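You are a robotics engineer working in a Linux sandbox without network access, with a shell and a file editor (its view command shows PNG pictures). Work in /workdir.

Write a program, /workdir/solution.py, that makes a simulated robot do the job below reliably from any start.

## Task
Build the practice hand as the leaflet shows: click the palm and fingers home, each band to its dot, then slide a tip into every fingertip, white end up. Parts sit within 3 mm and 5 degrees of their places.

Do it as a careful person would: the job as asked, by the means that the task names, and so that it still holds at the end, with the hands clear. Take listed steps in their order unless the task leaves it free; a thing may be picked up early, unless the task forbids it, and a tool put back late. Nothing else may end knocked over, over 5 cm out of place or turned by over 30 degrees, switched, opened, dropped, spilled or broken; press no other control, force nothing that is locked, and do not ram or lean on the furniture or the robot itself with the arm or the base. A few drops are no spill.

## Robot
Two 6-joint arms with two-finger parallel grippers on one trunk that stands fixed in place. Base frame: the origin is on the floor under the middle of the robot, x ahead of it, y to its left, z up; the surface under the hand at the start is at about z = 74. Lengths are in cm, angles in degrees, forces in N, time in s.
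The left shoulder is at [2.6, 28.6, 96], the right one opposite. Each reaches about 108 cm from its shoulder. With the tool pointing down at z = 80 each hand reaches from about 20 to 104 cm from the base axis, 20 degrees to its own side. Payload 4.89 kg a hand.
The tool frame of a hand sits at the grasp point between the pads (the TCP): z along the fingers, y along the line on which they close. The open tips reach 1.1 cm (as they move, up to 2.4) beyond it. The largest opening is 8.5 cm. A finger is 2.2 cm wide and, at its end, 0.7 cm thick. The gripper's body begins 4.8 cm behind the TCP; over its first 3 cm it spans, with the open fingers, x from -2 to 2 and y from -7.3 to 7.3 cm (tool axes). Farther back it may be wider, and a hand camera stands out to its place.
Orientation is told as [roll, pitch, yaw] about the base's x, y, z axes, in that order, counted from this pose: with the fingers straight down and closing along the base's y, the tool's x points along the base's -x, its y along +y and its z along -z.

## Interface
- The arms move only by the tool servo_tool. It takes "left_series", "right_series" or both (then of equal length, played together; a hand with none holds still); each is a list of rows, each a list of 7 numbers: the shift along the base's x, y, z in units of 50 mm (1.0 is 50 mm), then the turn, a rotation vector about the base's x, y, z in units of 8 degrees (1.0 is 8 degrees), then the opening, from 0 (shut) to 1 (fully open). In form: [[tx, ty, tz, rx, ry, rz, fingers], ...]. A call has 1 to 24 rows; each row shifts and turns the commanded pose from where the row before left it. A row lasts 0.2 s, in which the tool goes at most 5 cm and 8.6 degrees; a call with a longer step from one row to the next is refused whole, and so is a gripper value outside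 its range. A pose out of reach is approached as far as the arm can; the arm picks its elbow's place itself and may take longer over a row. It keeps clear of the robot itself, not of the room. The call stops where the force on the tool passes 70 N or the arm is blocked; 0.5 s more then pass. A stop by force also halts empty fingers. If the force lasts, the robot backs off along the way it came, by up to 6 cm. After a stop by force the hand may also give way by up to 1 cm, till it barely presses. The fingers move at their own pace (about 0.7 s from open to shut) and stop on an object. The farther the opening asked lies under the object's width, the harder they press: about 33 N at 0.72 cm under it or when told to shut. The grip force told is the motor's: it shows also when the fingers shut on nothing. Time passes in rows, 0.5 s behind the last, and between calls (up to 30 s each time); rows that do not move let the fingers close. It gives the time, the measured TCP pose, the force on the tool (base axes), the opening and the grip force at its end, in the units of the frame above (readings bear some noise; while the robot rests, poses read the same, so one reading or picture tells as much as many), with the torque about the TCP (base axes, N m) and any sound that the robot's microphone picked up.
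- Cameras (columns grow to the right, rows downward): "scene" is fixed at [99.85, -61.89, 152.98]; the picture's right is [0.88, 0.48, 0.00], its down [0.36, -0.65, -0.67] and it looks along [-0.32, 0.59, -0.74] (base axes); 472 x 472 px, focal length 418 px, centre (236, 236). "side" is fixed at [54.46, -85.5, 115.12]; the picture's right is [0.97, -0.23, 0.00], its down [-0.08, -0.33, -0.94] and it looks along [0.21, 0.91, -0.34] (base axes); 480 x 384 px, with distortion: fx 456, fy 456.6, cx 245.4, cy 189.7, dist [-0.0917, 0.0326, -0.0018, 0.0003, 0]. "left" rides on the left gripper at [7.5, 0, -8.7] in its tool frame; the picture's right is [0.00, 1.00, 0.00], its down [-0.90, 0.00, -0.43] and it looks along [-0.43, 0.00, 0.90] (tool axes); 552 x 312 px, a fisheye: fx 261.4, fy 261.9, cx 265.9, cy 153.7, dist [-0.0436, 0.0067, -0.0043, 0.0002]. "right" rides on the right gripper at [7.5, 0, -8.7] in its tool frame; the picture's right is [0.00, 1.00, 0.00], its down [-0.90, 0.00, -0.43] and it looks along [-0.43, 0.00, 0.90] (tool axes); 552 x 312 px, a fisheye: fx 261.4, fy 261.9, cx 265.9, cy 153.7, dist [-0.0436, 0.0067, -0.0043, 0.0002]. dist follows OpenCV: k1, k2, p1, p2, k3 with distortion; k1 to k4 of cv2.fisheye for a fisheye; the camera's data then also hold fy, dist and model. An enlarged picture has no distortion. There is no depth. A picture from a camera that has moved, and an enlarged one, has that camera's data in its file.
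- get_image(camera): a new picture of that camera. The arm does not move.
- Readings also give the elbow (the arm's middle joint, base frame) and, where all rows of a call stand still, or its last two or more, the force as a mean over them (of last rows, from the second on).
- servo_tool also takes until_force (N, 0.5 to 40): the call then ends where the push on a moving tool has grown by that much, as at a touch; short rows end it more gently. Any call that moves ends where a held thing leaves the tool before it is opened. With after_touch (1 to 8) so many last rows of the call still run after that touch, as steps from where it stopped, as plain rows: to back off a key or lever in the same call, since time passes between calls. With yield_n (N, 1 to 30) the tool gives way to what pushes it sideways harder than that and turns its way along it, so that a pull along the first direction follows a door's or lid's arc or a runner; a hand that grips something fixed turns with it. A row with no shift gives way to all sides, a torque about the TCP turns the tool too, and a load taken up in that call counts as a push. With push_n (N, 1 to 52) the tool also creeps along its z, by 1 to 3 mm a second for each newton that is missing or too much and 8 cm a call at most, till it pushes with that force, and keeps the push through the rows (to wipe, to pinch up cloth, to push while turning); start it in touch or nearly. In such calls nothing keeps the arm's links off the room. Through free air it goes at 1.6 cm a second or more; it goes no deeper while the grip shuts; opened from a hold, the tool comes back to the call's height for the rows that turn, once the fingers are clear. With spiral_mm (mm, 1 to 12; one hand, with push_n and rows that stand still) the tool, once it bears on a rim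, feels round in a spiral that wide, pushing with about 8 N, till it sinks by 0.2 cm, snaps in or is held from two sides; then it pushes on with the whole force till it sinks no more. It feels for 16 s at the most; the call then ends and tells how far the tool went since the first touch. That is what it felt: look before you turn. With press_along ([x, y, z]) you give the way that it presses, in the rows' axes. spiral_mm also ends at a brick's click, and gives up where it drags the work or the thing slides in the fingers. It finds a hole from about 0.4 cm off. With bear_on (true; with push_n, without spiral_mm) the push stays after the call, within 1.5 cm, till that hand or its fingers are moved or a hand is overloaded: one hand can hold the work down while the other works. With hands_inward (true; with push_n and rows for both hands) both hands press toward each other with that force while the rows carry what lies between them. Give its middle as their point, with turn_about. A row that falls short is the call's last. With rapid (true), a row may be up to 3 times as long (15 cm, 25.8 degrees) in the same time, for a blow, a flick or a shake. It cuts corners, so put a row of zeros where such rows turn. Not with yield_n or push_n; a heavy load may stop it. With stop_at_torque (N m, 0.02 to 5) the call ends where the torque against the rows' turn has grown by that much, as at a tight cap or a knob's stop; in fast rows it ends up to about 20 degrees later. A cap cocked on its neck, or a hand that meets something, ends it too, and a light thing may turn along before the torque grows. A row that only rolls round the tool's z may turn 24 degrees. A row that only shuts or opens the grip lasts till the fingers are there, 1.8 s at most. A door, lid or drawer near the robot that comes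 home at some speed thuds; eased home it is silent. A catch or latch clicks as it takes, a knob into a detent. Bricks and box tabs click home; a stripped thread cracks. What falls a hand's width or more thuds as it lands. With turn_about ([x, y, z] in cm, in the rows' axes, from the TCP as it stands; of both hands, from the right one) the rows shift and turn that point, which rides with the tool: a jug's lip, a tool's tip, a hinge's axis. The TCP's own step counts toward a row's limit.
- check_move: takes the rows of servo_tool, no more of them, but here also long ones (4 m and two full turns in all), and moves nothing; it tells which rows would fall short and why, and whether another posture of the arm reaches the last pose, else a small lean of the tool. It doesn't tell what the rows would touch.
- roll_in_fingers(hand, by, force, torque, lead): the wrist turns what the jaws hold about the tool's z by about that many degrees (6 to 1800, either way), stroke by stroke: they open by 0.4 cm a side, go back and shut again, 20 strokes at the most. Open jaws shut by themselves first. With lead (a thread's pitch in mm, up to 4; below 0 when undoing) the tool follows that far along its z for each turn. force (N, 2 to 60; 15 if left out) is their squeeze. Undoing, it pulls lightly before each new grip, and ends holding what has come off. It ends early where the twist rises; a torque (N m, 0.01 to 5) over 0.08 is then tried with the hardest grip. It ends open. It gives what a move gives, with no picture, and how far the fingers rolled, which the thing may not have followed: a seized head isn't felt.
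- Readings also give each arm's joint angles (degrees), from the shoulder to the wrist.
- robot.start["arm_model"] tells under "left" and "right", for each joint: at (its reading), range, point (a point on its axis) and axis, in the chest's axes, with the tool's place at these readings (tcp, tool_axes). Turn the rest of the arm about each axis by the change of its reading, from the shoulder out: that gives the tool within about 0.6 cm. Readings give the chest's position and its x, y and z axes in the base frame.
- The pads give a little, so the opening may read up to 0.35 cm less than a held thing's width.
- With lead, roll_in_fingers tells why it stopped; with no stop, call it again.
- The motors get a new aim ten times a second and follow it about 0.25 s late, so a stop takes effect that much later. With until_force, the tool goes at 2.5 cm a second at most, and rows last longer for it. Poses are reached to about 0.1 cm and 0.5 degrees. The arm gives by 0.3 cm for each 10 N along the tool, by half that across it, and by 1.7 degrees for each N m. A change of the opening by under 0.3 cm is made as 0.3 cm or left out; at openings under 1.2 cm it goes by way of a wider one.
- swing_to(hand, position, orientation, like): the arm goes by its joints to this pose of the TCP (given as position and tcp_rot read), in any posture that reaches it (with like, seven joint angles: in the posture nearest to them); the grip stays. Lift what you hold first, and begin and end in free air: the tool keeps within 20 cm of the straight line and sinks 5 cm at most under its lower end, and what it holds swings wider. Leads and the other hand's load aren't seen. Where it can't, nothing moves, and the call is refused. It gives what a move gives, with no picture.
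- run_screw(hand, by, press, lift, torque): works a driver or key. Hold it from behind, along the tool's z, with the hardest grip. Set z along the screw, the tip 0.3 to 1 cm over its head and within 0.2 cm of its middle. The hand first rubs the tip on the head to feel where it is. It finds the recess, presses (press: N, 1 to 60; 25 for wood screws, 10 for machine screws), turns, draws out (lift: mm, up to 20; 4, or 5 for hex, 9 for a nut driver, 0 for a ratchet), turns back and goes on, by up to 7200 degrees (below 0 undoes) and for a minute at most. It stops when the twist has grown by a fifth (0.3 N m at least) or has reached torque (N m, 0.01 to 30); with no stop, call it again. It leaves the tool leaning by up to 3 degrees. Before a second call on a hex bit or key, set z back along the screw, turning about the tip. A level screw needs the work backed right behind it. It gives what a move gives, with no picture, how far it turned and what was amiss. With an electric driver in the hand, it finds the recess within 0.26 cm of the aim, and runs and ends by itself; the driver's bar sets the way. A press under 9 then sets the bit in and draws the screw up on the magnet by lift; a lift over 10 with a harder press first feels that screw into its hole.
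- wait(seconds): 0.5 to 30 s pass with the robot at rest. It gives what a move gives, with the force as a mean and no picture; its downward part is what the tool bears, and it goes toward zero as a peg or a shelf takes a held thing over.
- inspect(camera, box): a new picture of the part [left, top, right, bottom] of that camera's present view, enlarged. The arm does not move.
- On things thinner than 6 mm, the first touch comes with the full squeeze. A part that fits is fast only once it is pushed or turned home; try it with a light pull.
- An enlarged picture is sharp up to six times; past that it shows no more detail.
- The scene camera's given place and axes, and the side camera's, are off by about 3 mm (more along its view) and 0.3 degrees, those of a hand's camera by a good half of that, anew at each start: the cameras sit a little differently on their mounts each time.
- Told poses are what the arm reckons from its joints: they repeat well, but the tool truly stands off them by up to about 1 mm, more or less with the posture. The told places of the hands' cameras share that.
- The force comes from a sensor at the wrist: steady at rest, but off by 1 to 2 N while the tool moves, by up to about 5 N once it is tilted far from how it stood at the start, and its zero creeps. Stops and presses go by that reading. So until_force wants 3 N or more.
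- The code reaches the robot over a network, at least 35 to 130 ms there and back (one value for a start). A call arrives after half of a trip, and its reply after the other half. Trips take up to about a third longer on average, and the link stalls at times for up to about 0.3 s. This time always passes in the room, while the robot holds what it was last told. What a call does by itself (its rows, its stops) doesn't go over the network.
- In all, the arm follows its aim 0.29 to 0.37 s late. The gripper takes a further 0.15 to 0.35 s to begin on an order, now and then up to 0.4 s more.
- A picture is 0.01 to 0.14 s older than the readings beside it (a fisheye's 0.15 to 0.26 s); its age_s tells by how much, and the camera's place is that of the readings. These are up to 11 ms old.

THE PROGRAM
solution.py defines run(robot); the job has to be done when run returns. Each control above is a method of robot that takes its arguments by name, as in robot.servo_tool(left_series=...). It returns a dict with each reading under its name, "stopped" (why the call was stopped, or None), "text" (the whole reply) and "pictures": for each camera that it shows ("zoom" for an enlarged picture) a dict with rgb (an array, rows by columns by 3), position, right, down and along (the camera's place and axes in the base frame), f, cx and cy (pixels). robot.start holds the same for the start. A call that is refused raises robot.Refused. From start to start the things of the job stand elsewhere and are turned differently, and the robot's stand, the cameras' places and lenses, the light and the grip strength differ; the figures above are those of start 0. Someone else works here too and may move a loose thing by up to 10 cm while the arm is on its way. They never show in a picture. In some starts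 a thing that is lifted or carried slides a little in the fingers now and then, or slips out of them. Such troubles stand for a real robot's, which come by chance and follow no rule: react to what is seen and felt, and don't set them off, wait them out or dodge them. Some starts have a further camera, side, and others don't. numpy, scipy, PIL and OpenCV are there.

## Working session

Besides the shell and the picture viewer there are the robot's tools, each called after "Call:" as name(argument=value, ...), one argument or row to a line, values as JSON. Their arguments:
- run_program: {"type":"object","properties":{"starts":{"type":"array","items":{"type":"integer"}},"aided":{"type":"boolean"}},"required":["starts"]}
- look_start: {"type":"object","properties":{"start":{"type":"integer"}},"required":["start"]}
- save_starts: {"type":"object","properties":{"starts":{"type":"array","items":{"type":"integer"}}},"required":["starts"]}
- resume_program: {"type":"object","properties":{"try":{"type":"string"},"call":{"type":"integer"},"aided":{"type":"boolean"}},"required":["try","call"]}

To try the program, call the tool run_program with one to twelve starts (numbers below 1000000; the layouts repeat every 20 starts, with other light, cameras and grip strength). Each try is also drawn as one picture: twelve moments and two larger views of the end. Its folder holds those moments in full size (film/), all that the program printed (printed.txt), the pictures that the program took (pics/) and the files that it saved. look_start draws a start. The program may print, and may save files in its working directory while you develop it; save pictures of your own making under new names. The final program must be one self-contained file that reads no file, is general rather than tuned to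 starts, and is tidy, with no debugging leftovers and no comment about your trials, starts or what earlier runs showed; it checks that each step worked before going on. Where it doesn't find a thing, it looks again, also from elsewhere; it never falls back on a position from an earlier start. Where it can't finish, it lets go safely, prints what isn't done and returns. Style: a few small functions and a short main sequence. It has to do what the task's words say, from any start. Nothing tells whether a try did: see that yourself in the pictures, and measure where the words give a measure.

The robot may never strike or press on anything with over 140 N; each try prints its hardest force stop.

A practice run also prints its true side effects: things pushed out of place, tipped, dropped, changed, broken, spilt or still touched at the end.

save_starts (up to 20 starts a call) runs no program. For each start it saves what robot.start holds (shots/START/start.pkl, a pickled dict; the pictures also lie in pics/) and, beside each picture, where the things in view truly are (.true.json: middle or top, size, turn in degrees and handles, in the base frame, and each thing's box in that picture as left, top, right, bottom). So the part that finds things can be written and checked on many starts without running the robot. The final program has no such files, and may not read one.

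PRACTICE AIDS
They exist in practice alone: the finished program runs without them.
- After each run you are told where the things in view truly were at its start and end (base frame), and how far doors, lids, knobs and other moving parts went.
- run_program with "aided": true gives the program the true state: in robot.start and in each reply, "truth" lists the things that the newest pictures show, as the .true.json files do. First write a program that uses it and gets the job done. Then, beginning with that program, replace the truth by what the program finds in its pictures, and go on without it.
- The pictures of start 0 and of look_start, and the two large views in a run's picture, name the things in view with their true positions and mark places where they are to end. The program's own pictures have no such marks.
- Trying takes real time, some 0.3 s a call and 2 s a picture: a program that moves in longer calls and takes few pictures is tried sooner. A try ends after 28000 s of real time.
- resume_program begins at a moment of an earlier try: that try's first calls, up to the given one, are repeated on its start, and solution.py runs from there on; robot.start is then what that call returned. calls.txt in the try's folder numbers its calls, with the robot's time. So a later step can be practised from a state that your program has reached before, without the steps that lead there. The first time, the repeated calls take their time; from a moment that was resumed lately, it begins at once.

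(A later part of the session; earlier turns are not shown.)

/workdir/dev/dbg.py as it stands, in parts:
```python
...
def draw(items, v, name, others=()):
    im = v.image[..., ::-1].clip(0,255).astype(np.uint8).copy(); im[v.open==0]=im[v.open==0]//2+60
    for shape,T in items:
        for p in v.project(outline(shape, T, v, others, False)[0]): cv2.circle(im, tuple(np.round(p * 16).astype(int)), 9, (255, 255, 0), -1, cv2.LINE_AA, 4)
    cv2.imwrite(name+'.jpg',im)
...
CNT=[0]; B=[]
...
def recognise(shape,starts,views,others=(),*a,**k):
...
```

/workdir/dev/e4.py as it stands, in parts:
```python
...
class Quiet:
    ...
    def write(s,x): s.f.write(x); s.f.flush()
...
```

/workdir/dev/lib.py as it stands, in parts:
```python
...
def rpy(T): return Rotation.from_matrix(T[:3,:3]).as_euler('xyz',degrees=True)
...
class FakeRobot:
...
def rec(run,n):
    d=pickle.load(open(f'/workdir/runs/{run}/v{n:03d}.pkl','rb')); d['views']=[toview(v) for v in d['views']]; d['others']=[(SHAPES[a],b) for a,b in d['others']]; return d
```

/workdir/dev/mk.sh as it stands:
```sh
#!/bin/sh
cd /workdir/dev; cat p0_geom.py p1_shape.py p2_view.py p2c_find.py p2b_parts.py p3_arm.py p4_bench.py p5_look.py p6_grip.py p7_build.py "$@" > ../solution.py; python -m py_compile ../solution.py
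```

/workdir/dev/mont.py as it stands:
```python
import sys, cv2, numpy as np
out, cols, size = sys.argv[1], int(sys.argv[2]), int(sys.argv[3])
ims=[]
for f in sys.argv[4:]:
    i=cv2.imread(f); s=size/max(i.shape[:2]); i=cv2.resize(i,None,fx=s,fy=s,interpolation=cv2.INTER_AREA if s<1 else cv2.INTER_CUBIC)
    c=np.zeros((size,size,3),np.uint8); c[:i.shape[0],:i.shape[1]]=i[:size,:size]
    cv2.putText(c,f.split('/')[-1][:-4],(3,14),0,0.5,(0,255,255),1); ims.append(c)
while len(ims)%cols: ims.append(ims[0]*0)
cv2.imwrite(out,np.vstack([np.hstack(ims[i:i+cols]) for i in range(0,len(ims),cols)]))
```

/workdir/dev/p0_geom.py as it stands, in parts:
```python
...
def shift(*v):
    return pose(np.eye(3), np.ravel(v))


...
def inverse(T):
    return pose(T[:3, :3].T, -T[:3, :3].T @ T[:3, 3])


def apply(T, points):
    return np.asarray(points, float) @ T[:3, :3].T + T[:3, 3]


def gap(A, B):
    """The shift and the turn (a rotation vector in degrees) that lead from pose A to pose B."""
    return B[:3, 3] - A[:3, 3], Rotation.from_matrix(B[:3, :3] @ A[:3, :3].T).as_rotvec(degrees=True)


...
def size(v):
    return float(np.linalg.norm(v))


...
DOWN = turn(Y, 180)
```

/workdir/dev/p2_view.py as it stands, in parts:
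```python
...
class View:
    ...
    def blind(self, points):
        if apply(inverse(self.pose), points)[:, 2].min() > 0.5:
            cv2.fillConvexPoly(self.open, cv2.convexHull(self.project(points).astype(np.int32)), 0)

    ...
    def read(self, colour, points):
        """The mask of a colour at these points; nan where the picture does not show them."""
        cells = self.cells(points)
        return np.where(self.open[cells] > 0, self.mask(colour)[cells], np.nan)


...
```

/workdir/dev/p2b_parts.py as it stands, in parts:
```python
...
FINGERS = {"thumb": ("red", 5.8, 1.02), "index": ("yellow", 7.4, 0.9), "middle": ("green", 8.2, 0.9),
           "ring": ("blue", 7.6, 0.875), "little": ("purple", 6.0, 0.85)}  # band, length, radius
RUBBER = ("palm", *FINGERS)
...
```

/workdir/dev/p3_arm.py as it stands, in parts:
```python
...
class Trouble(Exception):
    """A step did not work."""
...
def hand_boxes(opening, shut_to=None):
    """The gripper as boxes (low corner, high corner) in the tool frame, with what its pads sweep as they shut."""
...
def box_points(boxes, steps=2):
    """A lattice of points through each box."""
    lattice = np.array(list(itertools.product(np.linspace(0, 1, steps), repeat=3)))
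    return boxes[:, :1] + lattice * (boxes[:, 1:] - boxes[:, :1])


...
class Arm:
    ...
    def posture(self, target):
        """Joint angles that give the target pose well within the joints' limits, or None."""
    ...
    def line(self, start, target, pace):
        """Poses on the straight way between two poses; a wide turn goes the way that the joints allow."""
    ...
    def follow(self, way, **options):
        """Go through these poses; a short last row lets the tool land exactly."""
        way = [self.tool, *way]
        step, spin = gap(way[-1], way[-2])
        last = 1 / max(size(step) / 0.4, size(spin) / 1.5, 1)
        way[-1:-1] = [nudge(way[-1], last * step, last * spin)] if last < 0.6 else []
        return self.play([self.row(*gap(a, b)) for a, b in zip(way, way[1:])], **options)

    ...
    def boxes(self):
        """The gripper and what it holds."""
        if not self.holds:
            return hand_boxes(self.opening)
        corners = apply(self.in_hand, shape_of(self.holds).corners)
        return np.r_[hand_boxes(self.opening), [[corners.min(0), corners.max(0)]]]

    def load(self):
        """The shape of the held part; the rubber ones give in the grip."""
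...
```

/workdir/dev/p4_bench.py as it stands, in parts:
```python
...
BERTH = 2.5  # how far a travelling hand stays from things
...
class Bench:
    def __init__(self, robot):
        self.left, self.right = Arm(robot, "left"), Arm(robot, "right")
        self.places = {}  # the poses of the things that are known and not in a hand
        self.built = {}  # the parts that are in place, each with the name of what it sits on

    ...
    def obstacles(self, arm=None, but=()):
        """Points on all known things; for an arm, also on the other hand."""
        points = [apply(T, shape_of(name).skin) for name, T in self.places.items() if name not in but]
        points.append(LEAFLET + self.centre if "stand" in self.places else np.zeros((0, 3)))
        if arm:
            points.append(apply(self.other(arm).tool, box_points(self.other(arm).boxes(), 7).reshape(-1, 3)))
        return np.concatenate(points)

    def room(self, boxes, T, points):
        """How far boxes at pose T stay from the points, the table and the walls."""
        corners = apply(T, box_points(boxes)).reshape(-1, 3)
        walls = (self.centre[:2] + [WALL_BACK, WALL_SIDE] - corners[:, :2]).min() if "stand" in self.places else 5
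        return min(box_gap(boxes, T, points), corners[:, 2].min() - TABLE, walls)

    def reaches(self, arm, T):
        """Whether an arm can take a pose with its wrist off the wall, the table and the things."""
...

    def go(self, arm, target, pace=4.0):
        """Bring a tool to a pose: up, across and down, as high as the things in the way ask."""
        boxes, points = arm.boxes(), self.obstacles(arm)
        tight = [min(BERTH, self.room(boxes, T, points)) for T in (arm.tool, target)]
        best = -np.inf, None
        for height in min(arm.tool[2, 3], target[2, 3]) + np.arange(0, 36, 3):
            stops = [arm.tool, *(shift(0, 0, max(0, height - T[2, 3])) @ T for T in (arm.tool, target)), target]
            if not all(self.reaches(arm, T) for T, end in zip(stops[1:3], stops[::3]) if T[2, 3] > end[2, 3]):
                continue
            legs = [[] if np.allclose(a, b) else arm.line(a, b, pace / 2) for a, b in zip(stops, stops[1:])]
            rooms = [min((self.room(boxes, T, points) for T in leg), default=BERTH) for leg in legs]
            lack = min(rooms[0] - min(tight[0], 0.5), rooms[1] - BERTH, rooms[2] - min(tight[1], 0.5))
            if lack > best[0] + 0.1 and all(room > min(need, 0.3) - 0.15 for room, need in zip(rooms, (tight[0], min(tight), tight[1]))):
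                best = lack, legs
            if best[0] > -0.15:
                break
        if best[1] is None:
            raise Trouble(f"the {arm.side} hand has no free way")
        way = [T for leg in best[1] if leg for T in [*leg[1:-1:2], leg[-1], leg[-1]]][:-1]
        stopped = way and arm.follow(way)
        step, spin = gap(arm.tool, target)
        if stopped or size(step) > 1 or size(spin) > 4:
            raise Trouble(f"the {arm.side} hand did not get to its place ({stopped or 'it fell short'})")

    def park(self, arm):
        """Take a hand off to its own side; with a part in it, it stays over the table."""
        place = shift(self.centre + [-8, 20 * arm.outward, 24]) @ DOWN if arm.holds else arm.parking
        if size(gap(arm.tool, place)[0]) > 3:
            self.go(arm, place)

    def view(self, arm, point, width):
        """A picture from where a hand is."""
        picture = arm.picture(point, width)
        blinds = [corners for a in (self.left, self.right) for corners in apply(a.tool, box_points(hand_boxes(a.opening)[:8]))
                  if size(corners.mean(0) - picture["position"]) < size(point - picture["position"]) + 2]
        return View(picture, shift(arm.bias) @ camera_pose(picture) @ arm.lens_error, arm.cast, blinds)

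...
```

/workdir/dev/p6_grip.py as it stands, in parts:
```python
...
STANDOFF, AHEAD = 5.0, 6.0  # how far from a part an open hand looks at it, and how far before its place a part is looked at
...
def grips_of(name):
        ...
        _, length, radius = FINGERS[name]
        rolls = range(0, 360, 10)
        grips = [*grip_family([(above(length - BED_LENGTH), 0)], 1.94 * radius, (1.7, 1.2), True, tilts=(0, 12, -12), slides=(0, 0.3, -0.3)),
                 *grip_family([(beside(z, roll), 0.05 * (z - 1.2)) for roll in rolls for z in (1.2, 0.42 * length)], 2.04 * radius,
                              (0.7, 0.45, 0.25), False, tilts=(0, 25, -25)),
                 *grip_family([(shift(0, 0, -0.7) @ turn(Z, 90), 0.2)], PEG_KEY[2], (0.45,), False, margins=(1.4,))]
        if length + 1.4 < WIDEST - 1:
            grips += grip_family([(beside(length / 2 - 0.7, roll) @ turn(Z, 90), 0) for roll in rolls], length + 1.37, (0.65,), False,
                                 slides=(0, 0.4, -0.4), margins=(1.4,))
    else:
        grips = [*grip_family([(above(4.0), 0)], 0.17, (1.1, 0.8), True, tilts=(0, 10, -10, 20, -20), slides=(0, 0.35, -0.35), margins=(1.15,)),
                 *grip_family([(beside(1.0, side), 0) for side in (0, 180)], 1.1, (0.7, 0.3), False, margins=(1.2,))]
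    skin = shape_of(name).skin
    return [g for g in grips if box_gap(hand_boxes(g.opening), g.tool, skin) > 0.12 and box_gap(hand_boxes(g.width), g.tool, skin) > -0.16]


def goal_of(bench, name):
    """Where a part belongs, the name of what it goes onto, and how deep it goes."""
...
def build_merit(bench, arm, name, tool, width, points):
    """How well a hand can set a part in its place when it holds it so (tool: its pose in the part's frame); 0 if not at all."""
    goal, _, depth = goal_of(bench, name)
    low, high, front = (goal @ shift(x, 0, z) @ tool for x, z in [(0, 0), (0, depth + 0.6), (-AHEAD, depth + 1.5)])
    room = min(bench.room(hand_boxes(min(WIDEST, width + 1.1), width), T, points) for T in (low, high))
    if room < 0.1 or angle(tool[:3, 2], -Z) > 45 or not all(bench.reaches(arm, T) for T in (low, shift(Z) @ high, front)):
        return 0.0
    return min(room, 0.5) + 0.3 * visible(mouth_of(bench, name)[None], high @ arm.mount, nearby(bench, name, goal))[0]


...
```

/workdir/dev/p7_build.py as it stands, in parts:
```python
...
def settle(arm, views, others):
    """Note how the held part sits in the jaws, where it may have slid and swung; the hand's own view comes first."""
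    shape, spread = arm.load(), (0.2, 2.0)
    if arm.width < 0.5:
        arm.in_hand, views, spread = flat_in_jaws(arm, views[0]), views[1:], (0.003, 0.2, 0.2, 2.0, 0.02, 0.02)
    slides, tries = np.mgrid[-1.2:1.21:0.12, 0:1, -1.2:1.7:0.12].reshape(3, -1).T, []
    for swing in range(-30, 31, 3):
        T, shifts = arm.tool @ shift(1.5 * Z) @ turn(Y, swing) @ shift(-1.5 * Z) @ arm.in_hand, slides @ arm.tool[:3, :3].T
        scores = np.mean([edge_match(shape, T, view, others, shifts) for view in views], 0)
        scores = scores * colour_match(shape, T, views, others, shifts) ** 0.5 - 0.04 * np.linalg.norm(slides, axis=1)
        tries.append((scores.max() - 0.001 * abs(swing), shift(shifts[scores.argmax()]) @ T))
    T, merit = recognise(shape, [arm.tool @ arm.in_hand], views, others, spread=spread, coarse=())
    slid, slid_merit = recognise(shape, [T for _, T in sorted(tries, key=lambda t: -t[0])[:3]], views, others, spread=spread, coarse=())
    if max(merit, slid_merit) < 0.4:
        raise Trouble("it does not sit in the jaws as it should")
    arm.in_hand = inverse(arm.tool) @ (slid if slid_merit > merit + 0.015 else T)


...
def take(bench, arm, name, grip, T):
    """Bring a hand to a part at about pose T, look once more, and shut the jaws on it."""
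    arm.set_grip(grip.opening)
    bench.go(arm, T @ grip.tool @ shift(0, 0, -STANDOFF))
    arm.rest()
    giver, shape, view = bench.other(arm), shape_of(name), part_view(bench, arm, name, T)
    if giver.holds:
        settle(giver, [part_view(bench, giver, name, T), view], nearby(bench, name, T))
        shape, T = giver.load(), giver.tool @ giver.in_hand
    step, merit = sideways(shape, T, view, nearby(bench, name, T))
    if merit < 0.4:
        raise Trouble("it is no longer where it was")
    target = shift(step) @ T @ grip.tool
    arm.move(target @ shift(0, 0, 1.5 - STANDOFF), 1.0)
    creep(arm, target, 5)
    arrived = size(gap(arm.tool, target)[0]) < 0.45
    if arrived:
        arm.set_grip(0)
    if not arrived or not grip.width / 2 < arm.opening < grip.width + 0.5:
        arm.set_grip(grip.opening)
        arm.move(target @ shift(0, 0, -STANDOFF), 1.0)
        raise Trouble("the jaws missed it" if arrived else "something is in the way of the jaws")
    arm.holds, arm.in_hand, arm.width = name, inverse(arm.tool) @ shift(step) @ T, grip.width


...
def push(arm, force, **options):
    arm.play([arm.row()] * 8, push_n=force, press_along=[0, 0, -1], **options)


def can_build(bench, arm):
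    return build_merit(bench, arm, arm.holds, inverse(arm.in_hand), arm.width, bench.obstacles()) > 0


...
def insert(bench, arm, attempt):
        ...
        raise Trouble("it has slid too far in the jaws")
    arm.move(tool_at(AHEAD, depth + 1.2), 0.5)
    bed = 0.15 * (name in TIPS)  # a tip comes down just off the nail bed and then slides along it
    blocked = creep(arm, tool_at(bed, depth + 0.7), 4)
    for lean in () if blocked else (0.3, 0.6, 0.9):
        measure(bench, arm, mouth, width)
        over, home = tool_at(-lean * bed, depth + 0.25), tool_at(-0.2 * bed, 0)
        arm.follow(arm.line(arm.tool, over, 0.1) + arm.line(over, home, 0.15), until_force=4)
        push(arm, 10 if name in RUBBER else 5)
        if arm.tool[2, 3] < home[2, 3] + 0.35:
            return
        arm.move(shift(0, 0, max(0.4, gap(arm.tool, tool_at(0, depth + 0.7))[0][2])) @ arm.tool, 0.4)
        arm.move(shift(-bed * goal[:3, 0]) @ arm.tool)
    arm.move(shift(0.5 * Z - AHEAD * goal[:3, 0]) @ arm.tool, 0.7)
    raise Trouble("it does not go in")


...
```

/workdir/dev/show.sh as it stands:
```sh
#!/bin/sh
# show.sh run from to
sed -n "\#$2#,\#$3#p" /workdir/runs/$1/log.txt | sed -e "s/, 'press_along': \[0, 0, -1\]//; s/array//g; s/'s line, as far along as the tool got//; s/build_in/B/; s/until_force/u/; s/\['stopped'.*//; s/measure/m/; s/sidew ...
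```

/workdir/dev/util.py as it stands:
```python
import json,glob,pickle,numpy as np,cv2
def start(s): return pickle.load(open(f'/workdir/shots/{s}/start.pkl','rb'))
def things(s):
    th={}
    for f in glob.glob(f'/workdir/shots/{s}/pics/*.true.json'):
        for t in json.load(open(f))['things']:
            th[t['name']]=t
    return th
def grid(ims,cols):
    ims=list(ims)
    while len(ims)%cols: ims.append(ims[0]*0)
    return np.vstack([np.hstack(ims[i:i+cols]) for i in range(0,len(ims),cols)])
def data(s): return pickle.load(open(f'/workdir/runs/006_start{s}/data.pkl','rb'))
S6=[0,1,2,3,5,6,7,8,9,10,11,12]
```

View /workdir/v/a.png

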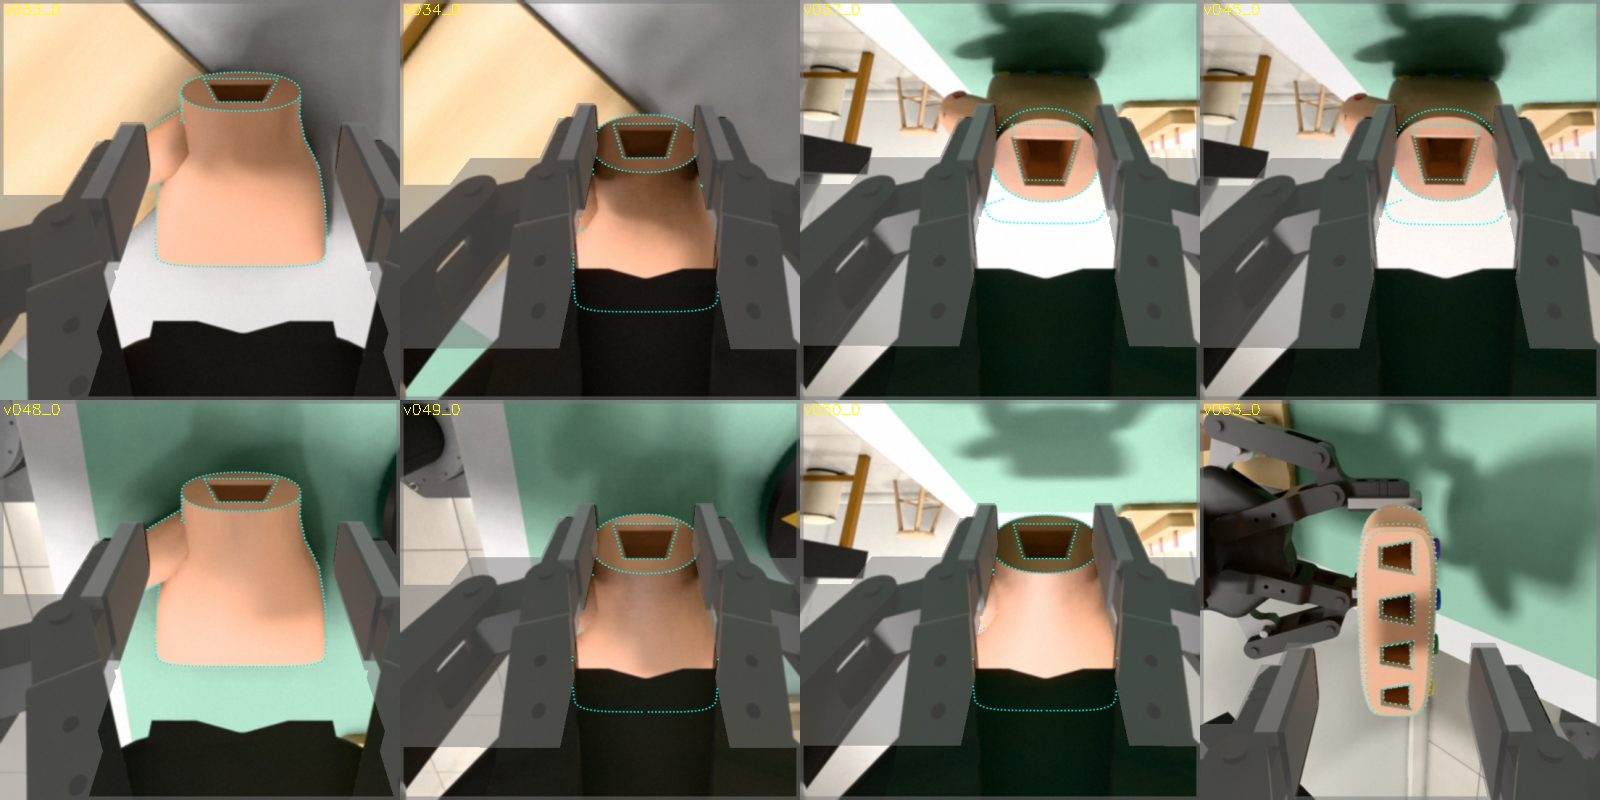

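```bash
cd /workdir/dev; for r in 21 32; do grep -B7 -m1 "no free way" ../runs/018_start$r/log.txt | cut -c1-170; done; ./show.sh 018_start32 "===== thumb" "===== index" | cut -c1-150 | sed -n 8,36p
```

```text
[162] insert/measure/settle merit 0.82 moved [-0.   -0.04 -0.05] [-0.54  0.   -0.  ] [0.22]
  t1112 insert right 12 {'until_force': 4} went [ 0.2  -0.04 -1.37] at [73.01 15.13 91.61] F [-0.7 -0.9  0.2] open 0.22 34.8 
  t1115 insert/push right 8 {'push_n': 5, 'press_along': [0, 0, -1]} went [ 0.    0.01 -0.01] at [73.01 15.14 91.6 ] F [-0.8 -1.3  5.4] open 0.22 34.6 
[163] check_built/sideways merit 0.79 moved [-0.04  0.06  0.02] [ 0.  0. -0.] []
[164] check_built/sideways merit 0.78 moved [-0.05  0.06  0.08] [-0.  0. -0.] []
[165] check_built merit 0.70 moved [ 0.   -0.01 -0.01] [ 0.91  0.74 -1.69] []
===== tip 5
tip 5: the right hand has no free way
[139] insert/measure/settle merit 0.77 moved [-0.    0.02 -0.  ] [-0.16 -0.   -0.  ] [0.2]
  t863 insert right 13 {'until_force': 4} went [ 0.29  0.14 -0.89] at [62.93 20.46 91.98] F [-1.2 -0.3  0.9] open 0.2 26.0 stopped in row 12 (right hand): FORCE's line, a
  t865 insert/push right 8 {'push_n': 5, 'press_along': [0, 0, -1]} went [ 0.   -0.01 -0.48] at [62.93 20.45 91.5 ] F [-2.9 -1.   3.9] open 0.2 25.9 
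[140] check_built/sideways merit 0.72 moved [-0.03 -0.01 -0.03] [-0.  0. -0.] []
[141] check_built/sideways merit 0.69 moved [-0.09  0.04  0.09] [-0. -0. -0.] []
[142] check_built merit 0.69 moved [-0.02 -0.    0.  ] [ 0.68  0.61 -2.48] []
===== tip 5
tip 5: the right hand has no free way
[42] hand_over/take/settle merit 0.78 moved [ 0.    0.08 -0.02] [-0.38 -0.52  0.36] [1.4]
[43] hand_over/take/settle merit 0.77 moved [ 0.04  0.   -0.1 ] [-0.29 -0.59  0.46] [1.4]
[44] hand_over/take/sw merit 0.80 moved [-0.09  0.04 -0.05] [1.4]
  t395 hand_over/take/creep right 12 {'u': 5} went [-1.09  2.09 -2.55] at [50.24  5.2  83.76] F [-1.2  1.7  0.5] open 3.4 0.0 
  t397 hand_over/take right 2 {} went [-0.01 -0.02 -0.01] at [50.23  5.18 83.75] F [-1.9  1.   0.7] open 1.56 32.2 
[45] hand_over/check_hold/sw merit 0.53 moved [ 0.02 -0.   -0.11] [1.4]
[46] insert/m/sw merit 0.70 moved [-0.04  0.03  0.09] [1.4]
[47] insert/m/sw merit 0.70 moved [0.02 0.06 0.04] [1.4]
[48] insert/m/settle merit 0.65 moved [0.12 0.02 0.01] [-1.9  -1.33 -0.17] [1.4]
[49] insert/m/settle merit 0.64 moved [ 0.12 -0.21 -0.1 ] [-2.03 -1.25  0.16] [1.4]
  t426 insert/creep right 21 {'u': 4} went [ 6.09 -0.01 -0.37] at [63.3  19.88 90.53] F [-0.4  0.  -0.1] open 2.0 31.4 
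[50] insert/m/sw merit 0.71 moved [-0.03  0.03  0.05] [2.04]
[51] insert/m/sw merit 0.69 moved [0.05 0.02 0.01] [2.04]
[52] insert/m/settle merit 0.75 moved [-0.   -0.02 -0.03] [ 1.46  0.79 -0.28] [2.04]
[53] insert/m/settle merit 0.75 moved [-0.   -0.02 -0.03] [ 1.47  0.81 -0.45] [2.04]
  t432 insert right 20 {'u': 4} went [-0.1   0.09 -1.03] at [63.19 19.98 89.51] F [0.1 1.1 1.5] open 2.04 31.7 stopped in row 15 (right hand): FORCE
  t434 insert/push right 8 {'push_n': 10} went [-0.01  0.01 -0.02] at [63.18 19.99 89.49] F [-1.3 -0.2  9.6] open 2.04 31.4 
  t437 insert right 1 {} went [0.   0.01 0.  ] at [63.19 19.99 89.91] F [ 0.1  0.1 -0.4] open 2.04 31.4 
[54] insert/m/sw merit 0.88 moved [-0.03  0.03  0.05] [2.04]
[55] insert/m/sw merit 0.76 moved [0.05 0.03 0.02] [2.04]
[56] insert/m/settle merit 0.74 moved [0.01 0.02 0.01] [-0.02  0.17 -0.56] [2.04]
[57] insert/m/settle merit 0.74 moved [0.01 0.02 0.01] [-0.02  0.17 -0.56] [2.04]
  t442 insert right 14 {'u': 4} went [ 0.04 -0.01 -0.4 ] at [63.23 19.98 89.51] F [0.1 0.6 0.9] open 2.04 31.6 stopped in row 9 (right hand): FORCE
  t444 insert/push right 8 {'push_n': 10} went [ 0.    0.01 -0.02] at [63.23 19.99 89.49] F [-1.4 -0.8  9.4] open 2.04 31.9 
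  t446 insert right 1 {} went [0.01 0.   0.02] at [63.19 19.99 89.83] F [-0.1  0.  -0.4] open 2.04 32.0 
[58] insert/m/sw merit 0.88 moved [-0.01  0.03  0.05] [2.04]
[59] insert/m/sw merit 0.74 moved [0.05 0.02 0.02] [2.04]
[60] insert/m/settle merit 0.74 moved [-0.   -0.03  0.01] [0.   0.01 0.35] [2.04]
[61] insert/m/settle merit 0.74 moved [-0.   -0.03  0.01] [-0.01 -0.    0.26] [2.04]
```

```bash
cd /workdir/dev; ./show.sh 018_start38 "===== thumb" "===== index" | cut -c1-150 | head -40; ./show.sh 018_start30 "===== cuff" "creep" | cut -c1-150
```

```text
===== thumb
[34] pick/examine merit 0.87 moved [-0.01 -0.06  0.03] [-0.61 -0.39 -0.03] []
[35] pick/take/sw merit 0.89 moved [0.01 0.05 0.04] []
  t355 pick/take/creep left 12 {'u': 5} went [ 0.01  0.01 -3.41] at [60.22 39.69 77.66] F [-0.5 -0.8  0.2] open 3.48 0.1 
  t357 pick/take left 2 {} went [-0.01  0.    0.  ] at [60.21 39.69 77.66] F [-0.2 -0.8  0.6] open 1.35 32.6 
[36] pick/check_hold/sw merit 0.79 moved [-0.08 -0.1   0.05] [1.35]
[37] hand_over/check_hold/sw merit 0.74 moved [ 0.07  0.14 -0.06] [1.35]
[38] hand_over/take/settle merit 0.66 moved [ 0.06  0.11 -0.07] [-0.15  0.41 -0.4 ] [1.35]
[39] hand_over/take/settle merit 0.66 moved [ 0.06  0.11 -0.07] [-0.15  0.41 -0.4 ] [1.35]
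[40] hand_over/take/sw merit 0.36 moved [ 0.01 -0.05  0.01] [1.35]
thumb: it is no longer where it was
[41] recover/follow_stand merit 0.73 moved [ 0.03  0.01 -0.01] [ 0.   -0.   -0.03] [1.35]
[42] hand_over/check_hold/sw merit 0.79 moved [ 0.02  0.02 -0.01] [1.35]
[43] hand_over/take/settle merit 0.63 moved [ 0.02  0.01 -0.01] [ 0.07  0.25 -0.07] [1.35]
[44] hand_over/take/settle merit 0.63 moved [ 0.02  0.01 -0.01] [ 0.07  0.25 -0.07] [1.35]
[45] hand_over/take/sw merit 0.39 moved [ 0.   -0.06  0.02] [1.35]
thumb: it is no longer where it was
[46] recover/follow_stand merit 0.74 moved [ 0.01  0.   -0.01] [ 0.   -0.   -0.03] [1.35]
  t453 hand_over left 17 {} went [ -5.3  -14.82 -13.41] at [60.05  4.12 84.56] F [-0.4 -0.7  0.1] open 0.0 26.5 stopped in row 14 (left hand): the hel
thumb: the left hand did not get to its place (stopped in row 14 (left hand): the held thing left the tool; the commanded pose is now the md one)
[47] recover/follow_stand merit 0.71 moved [-0.02 -0.01 -0.  ] [ 0.   -0.   -0.07] []
[48] pick/examine merit 0.85 moved [-0.01  0.   -0.02] [ 0.71 -0.    0.24] []
[49] pick/take/sw merit 0.84 moved [-0.    0.04  0.12] []
  t535 pick/take/creep left 12 {'u': 5} went [ 0.    0.   -3.48] at [52.21  4.61 76.89] F [-0.4 -0.8  0.7] open 3.48 0.1 
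  t536 pick/take left 2 {} went [-0.01  0.01  0.  ] at [52.2   4.62 76.89] F [-0.1 -0.4  0.5] open 1.35 32.9 
[50] pick/check_hold/sw merit 0.88 moved [-0.03 -0.03 -0.  ] [1.35]
[51] hand_over/check_hold/sw merit 0.71 moved [-0.01  0.17 -0.2 ] [1.35]
[52] hand_over/take/settle merit 0.86 moved [-0.01  0.14 -0.26] [ 2.12 -0.04  0.2 ] [1.35]
[53] hand_over/take/settle merit 0.86 moved [-0.    0.05 -0.01] [ 2.12 -0.05  0.2 ] [1.35]
[54] hand_over/take/sw merit 0.91 moved [-0.01 -0.02  0.02] [1.35]
  t560 hand_over/take/creep right 12 {'u': 5} went [-0.03  2.55 -2.39] at [59.24 -2.68 83.4 ] F [-1.4 -1.4  0.9] open 3.4 0.1 
  t561 hand_over/take right 2 {} went [-0.03  0.    0.01] at [59.21 -2.68 83.41] F [-3.2 -1.8  1.5] open 1.68 32.8 
[55] hand_over/check_hold/sw merit 0.71 moved [ 0.03  0.08 -0.19] [1.35]
[56] insert/m/sw merit 0.73 moved [-0.03  0.02  0.1 ] [1.35]
[57] insert/m/sw merit 0.75 moved [-0.06  0.06  0.07] [1.35]
[58] insert/m/settle merit 0.80 moved [-0.02  0.04 -0.04] [-1.58  0.16 -4.71] [1.35]
[59] insert/m/settle merit 0.79 moved [-0.02  0.01  0.06] [ 1.43  0.07 -4.69] [1.35]
  t589 insert/creep right 21 {'u': 4} went [ 6.03  0.01 -0.69] at [73.37  4.98 90.36] F [-0.1  0.2 -0.6] open 2.0 33.1 
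[60] insert/m/sw merit 0.93 moved [-0.03  0.02  0.06] [2.0]
[61] insert/m/sw merit 0.68 moved [-0.07  0.07  0.07] [2.0]
===== cuff
[1] pick/examine merit 0.91 moved [-0.02 -0.    0.01] [-0.13 -0.58 -1.42] []
[2] pick/take/sw merit 0.00 moved [ 0.01 -0.09 -0.06] []
cuff: it is no longer where it was
[3] recover/follow_stand merit 0.73 moved [ 0.02 -0.04 -0.01] [ 0.    0.   -0.31] []
[4] pick/examine merit 0.00 moved [ 0.02 -0.08 -0.05] [  -1.54   -4.69 -179.65] []
[5] pick/examine merit 0.90 moved [-0.02 -0.05  0.07] [ 0.3  -1.23 -2.05] []
[6] pick/take/sw merit 0.93 moved [-0.02  0.05  0.02] []
  t205 pick/take/creep left 12 {'u': 5} went [-1.07  0.5  -3.2 ] at [87.55 42.72 76.89] F [-1.7 -0.2  1.8] open 6.05 0.1 
```

```bash
cd /workdir/dev; R=../runs/018_start38; S=../runs/018_start32; python mont.py /workdir/v/a.png 4 400 $R/v038_0.jpg $R/v040_0.jpg $R/v054_0.jpg $S/v048_1.jpg $S/v052_0.jpg $S/v052_1.jpg $S/v056_0.jpg $S/v056_1.jpg; ./show.sh 018_start32 "thumb: it does" "===== index" | cut -c1-150 | grep -v sw
```

```text
thumb: it does not go in
[62] recover/follow_stand merit 0.67 moved [ 0.07  0.03 -0.  ] [ 0.   -0.    0.08] [2.04]
[65] insert/m/settle merit 0.77 moved [ 0.03  0.04 -0.01] [-0.45 -0.28 -0.16] [2.04]
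[66] insert/m/settle merit 0.77 moved [ 0.03  0.04 -0.01] [-0.44 -0.29 -0.25] [2.04]
  t498 insert/creep right 20 {'u': 4} went [ 5.93  0.01 -0.35] at [63.21 19.91 90.54] F [-0.2  0.6 -0.5] open 2.04 32.5 
[69] insert/m/settle merit 0.74 moved [0.04 0.02 0.02] [ 0.59 -0.28 -4.49] [2.04]
[70] insert/m/settle merit 0.74 moved [ 0.04 -0.1  -0.11] [ 0.57 -0.12 -5.13] [2.04]
  t508 insert right 35 {'u': 4} went [ 0.01  0.09 -1.02] at [63.22 20.   89.51] F [0.3 1.3 1.1] open 2.04 31.8 stopped in row 7 (right hand): FORCE
  t511 insert/push right 8 {'push_n': 10} went [ 0.    0.   -1.06] at [63.22 20.   88.45] F [-1.  -1.1 11.2] open 2.04 31.7 
  t513 click_home/push right 8 {'push_n': 24} went [-0.03  0.05 -0.13] at [63.19 20.05 88.32] F [-4.  -0.9 24. ] open 2.04 32.0 heard: snap
[73] check_built merit 0.78 moved [0.02 0.   0.01] [ 0.   -0.16 -2.33] []
===== index
```

View /workdir/v/a.png

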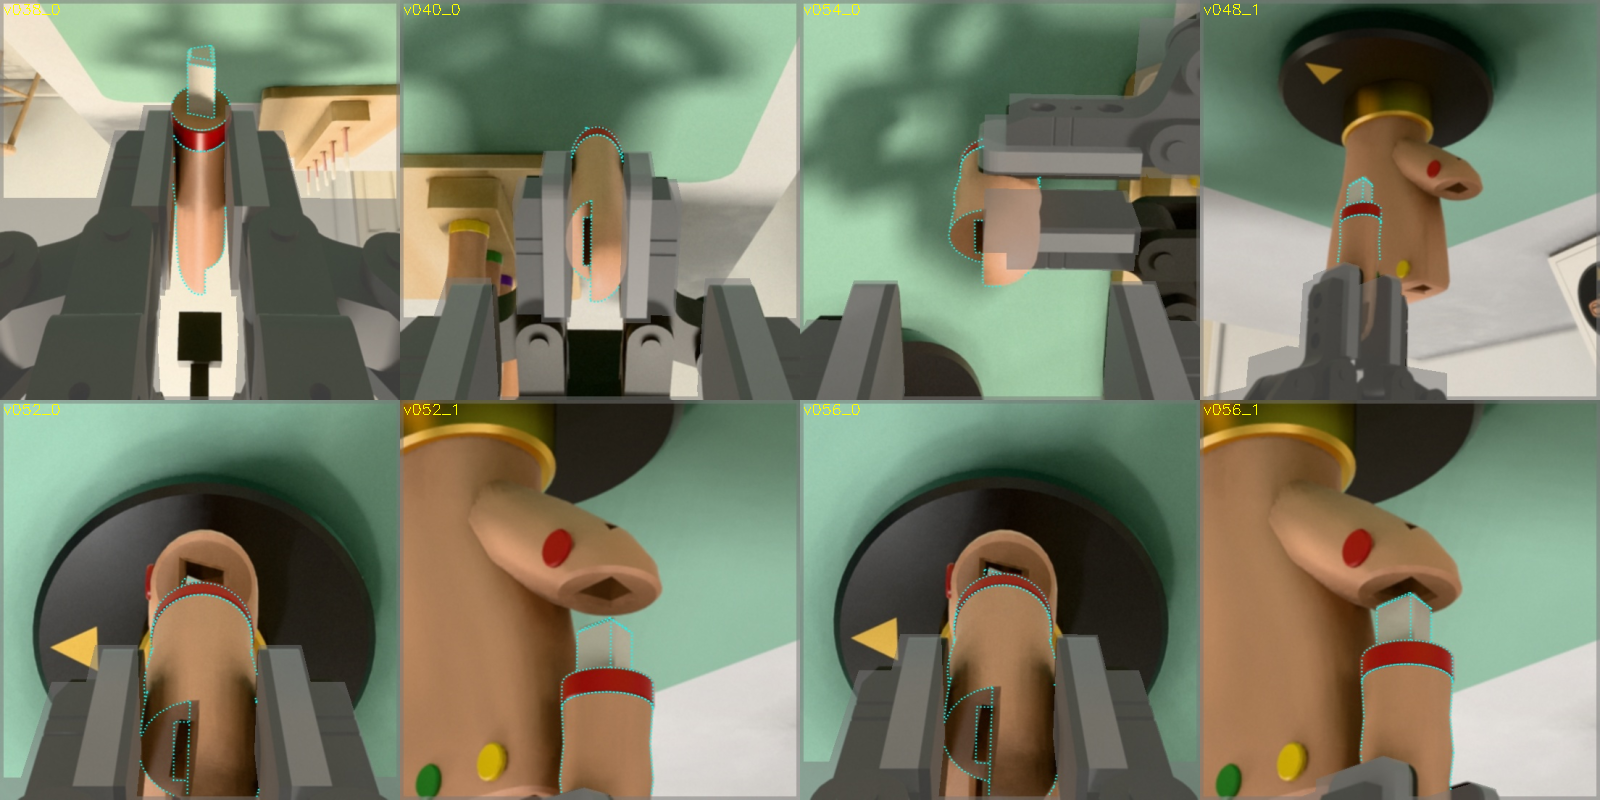

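```bash
cd /workdir/dev; cat > t_l.py <<'EOF'
from lib import *
P=pickle.load(open('places20.pkl','rb'))
for s,n in ((32,142),(21,165)):
    d=rec(f'018_start{s}',n); b=Bench(FakeRobot(s%20)); b.places=dict(P[s%20])
    for nm in ('cuff','palm',*FINGERS,'tip 1'): G,base,_=goal_of(b,nm); b.places[nm]=G; b.built[nm]=base
    for a in (b.left,b.right): a.tool,a.opening=d['tools'][a.side]; a.joints=a.posture(a.tool)
    a=b.right; print(a.tool[:3,3],rpy(a.tool@DOWN),a.joints,b.room(a.boxes(),a.tool,b.obstacles(a)))
    for up in (0,1,2,3,6): T=shift(0,0,up)@a.tool; print(up,a.posture(T),b.room(a.boxes(),T,b.obstacles(a)))
EOF
python t_l.py
```

```text
[62.929 21.319 96.189] [  0.2 -10.3 -89.8] None 1.49388552386552
0 None 1.49388552386552
1 None 1.5297212976598664
2 None 1.7268426991378951
3 None 2.5758467358357584
6 None 5.0
[73.029 15.15  96.272] [ -0.1  -0.2 -90.2] [ 31.716  64.845  15.697  80.348  90.12  121.922] 0.9399650067038716
0 [ 31.716  64.845  15.697  80.348  90.12  121.922] 0.9399650067038716
1 None 0.990077825859975
2 None 1.2342915977795035
3 None 2.035228142488123
6 None 4.24102753786849
```

```bash
cd /workdir/dev; python - <<'EOF'
s=open('p4_bench.py').read()
a=s.index('    def go(self'); b=s.index('    def park')
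s=s[:a]+'''    def route(self, arm, target, pace):
        """The legs of a way to a pose: up, across and down, as high as the things in between ask. Where the arm cannot
        reach so high, the way begins or ends nearer to the robot."""
        boxes, points = arm.boxes(), self.obstacles(arm)
        out, into = (min(0.5, self.room(boxes, T, points)) for T in (arm.tool, target))
        wanted, needed = np.array([out, out, BERTH, into, into]), np.minimum([out, out, min(out, into), into, into], 0.3)
        best = -np.inf, None
        for backs, rise in itertools.product(itertools.product((0, 8), repeat=2), range(0, 36, 3)):
            height = min(arm.tool[2, 3], target[2, 3]) + rise
            first, last = ([T, shift(-back, 0, 0) @ T, shift(-back, 0, max(0, height - T[2, 3])) @ T]
                           for T, back in zip((arm.tool, target), backs))
            if all(np.allclose(T, stops[0]) or self.reaches(arm, T) for stops in (first, last) for T in stops[1:]):
                stops = first + last[::-1]
                legs = [[] if np.allclose(a, b) else arm.line(a, b, pace / 2) for a, b in zip(stops, stops[1:])]
                rooms = np.array([min((self.room(boxes, T, points) for T in leg), default=BERTH) for leg in legs])
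                if (rooms > needed - 0.15).all() and (rooms - wanted).min() > best[0] + 0.1:
                    best = (rooms - wanted).min(), legs
            if best[0] > -0.15:
                break
        if best[1] is None:
            raise Trouble(f"the {arm.side} hand has no free way")
        return best[1]

    def go(self, arm, target, pace=4.0):
        way = [T for leg in self.route(arm, target, pace) if leg for T in [*leg[1:-1:2], leg[-1], leg[-1]]][:-1]
        stopped = way and arm.follow(way)
        step, spin = gap(arm.tool, target)
        if stopped or size(step) > 1 or size(spin) > 4:
            raise Trouble(f"the {arm.side} hand did not get to its place ({stopped or 'it fell short'})")

'''+s[b:]
s=s.replace("hand_boxes(a.opening)[:8]","hand_boxes(a.opening)[:9]")
open('p4_bench.py','w').write(s)
s=open('p6_grip.py').read()
s=s.replace("for T in (low, shift(Z) @ high, front))","for T in (low, shift(0, 0, STANDOFF + 1) @ low, front))").replace("slides=(0, 0.4, -0.4), margins=(1.4,)","slides=(0, 0.4, -0.4, 0.7, -0.7), margins=(1.4,)")
open('p6_grip.py','w').write(s)
s=open('p7_build.py').read()
s=s.replace("range(-30, 31, 3)","range(-60, 61, 3)").replace("- 0.001 * abs(swing)","- 0.0007 * abs(swing)")
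s=s.replace("""    shape, spread = arm.load(), (0.2, 2.0)
""","""    shape, spread, twists = arm.load(), (0.2, 0.2, 0.2, 2.0, 2.0, 5.0), (0, -7, 7) if arm.holds in FINGERS else (0,)
""")
s=s.replace("""    T, merit = recognise(shape, [arm.tool @ arm.in_hand], views, others, spread=spread, coarse=())
    slid, slid_merit = recognise(shape, [T for _, T in sorted(tries, key=lambda t: -t[0])[:3]], views, others, spread=spread, coarse=())
""","""    starts = [T for _, T in sorted(tries, key=lambda t: -t[0])[:3]]
    T, merit = recognise(shape, [arm.tool @ arm.in_hand], views, others, twists, spread, coarse=())
    slid, slid_merit = recognise(shape, starts, views, others, twists, spread, coarse=())
""")
s=s.replace('''    if merit < 0.4:
        raise Trouble("it is no longer where it was")
    target = shift(step) @ T @ grip.tool
''','''    if merit < 0.4 and not giver.holds:
        raise Trouble("it is no longer where it was")
    T = shift(step * (merit > 0.3)) @ T
    target = T @ grip.tool
''').replace("inverse(arm.tool) @ shift(step) @ T, grip.width","inverse(arm.tool) @ T, grip.width")
s=s.replace('''        push(arm, 10 if name in RUBBER else 5)
        if arm.tool[2, 3] < home[2, 3] + 0.35:
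            return
''','''        if sink(arm, home[2, 3], 10 if name in RUBBER else 5):
            return
''')
s=s.replace('''def can_build(''','''def sink(arm, level, force):
    """Push the held part on down, past whatever catches lightly; tells whether the hand gets to a level."""
    while True:
        before = arm.tool[2, 3]
        push(arm, force)
        left = arm.tool[2, 3] - level
        if left < 0.35 or before - arm.tool[2, 3] < 0.15:
            return left < 0.35


def can_build(''')
open('p7_build.py','w').write(s)
s=open('dbg.py').read()
s+='''
def _tinit(self,*a):
    Exception.__init__(self,*a); b=B[0] if B else None
    if b: pickle.dump(dict(places=b.places,built=b.built,arms={x.side:{k:v for k,v in x.__dict__.items() if k not in('robot','lens','reply')} for x in (b.left,b.right)}),open(f'state{CNT[0]:03d}.pkl','wb'))
Trouble.__init__=_tinit
'''
open('dbg.py','w').write(s)
s=open('lib.py').read()
s+='''def state(run,n):
    d=pickle.load(open(f'/workdir/runs/{run}/state{n:03d}.pkl','rb')); b=Bench(FakeRobot(0)); b.places,b.built=d['places'],d['built']
    for a in (b.left,b.right): a.__dict__.update(d['arms'][a.side])
    return b
'''
open('lib.py','w').write(s)
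EOF
cat > t_l.py <<'EOF'
from lib import *
import types
ims=[]
for run,n in (('018_start32',48),('018_start32',52),('018_start32',56),('018_start32',69),('018_start21',36)):
    d=rec(run,n); side=min(d['tools'],key=lambda k:size(d['tools'][k][0][:3,3]-d['T'][:3,3])); V=d['views']; tool,op=d['tools'][side]
    arm=types.SimpleNamespace(tool=tool,opening=op,width=2,in_hand=inverse(tool)@d['starts'][0],holds=d['name']); arm.load=lambda:Arm.load(arm)
    for v in V[:1]: v.blind(apply(tool,box_points(hand_boxes(op)[8:9])[0]))
    t=time.time(); settle(arm,V,d['others']); T=tool@arm.in_hand; print(n,gap(d['starts'][0],T),recognise(arm.load(),[T],V,d['others'],spread=(.001,.01),coarse=())[1],rpy(arm.in_hand),time.time()-t)
    ims.append(cv2.resize(draw([(arm.load(),T)],V[0]),(400,400)))
cv2.imwrite('/workdir/v/a.png',np.hstack(ims[1:]))
EOF
python t_l.py
```

```text
48 (array([ 0.171, -0.064, -0.003]), array([-1.553, -1.527, -2.59 ])) 0.6469929138532948 [178.398   1.767  93.278] 1.1023988723754883
52 (array([-0.042,  0.046, -0.034]), array([ 1.619,  0.871, -8.542])) 0.8478207489439573 [179.842   0.837  99.413] 1.9254937171936035
56 (array([0.009, 0.022, 0.001]), array([ 0.114,  0.011, -8.214])) 0.8552481913312638 [179.72    0.837  99.365] 2.015319347381592
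69 (array([0.024, 0.046, 0.022]), array([ 0.587,  0.499, -7.236])) 0.850518304799043 [179.748   0.474  98.75 ] 1.8841955661773682
36 (array([ 0.109,  0.056, -0.009]), array([-36.481,  -0.773,  -0.423])) 0.4489908513286692 [179.007  53.081   0.006] 0.4853322505950928
```

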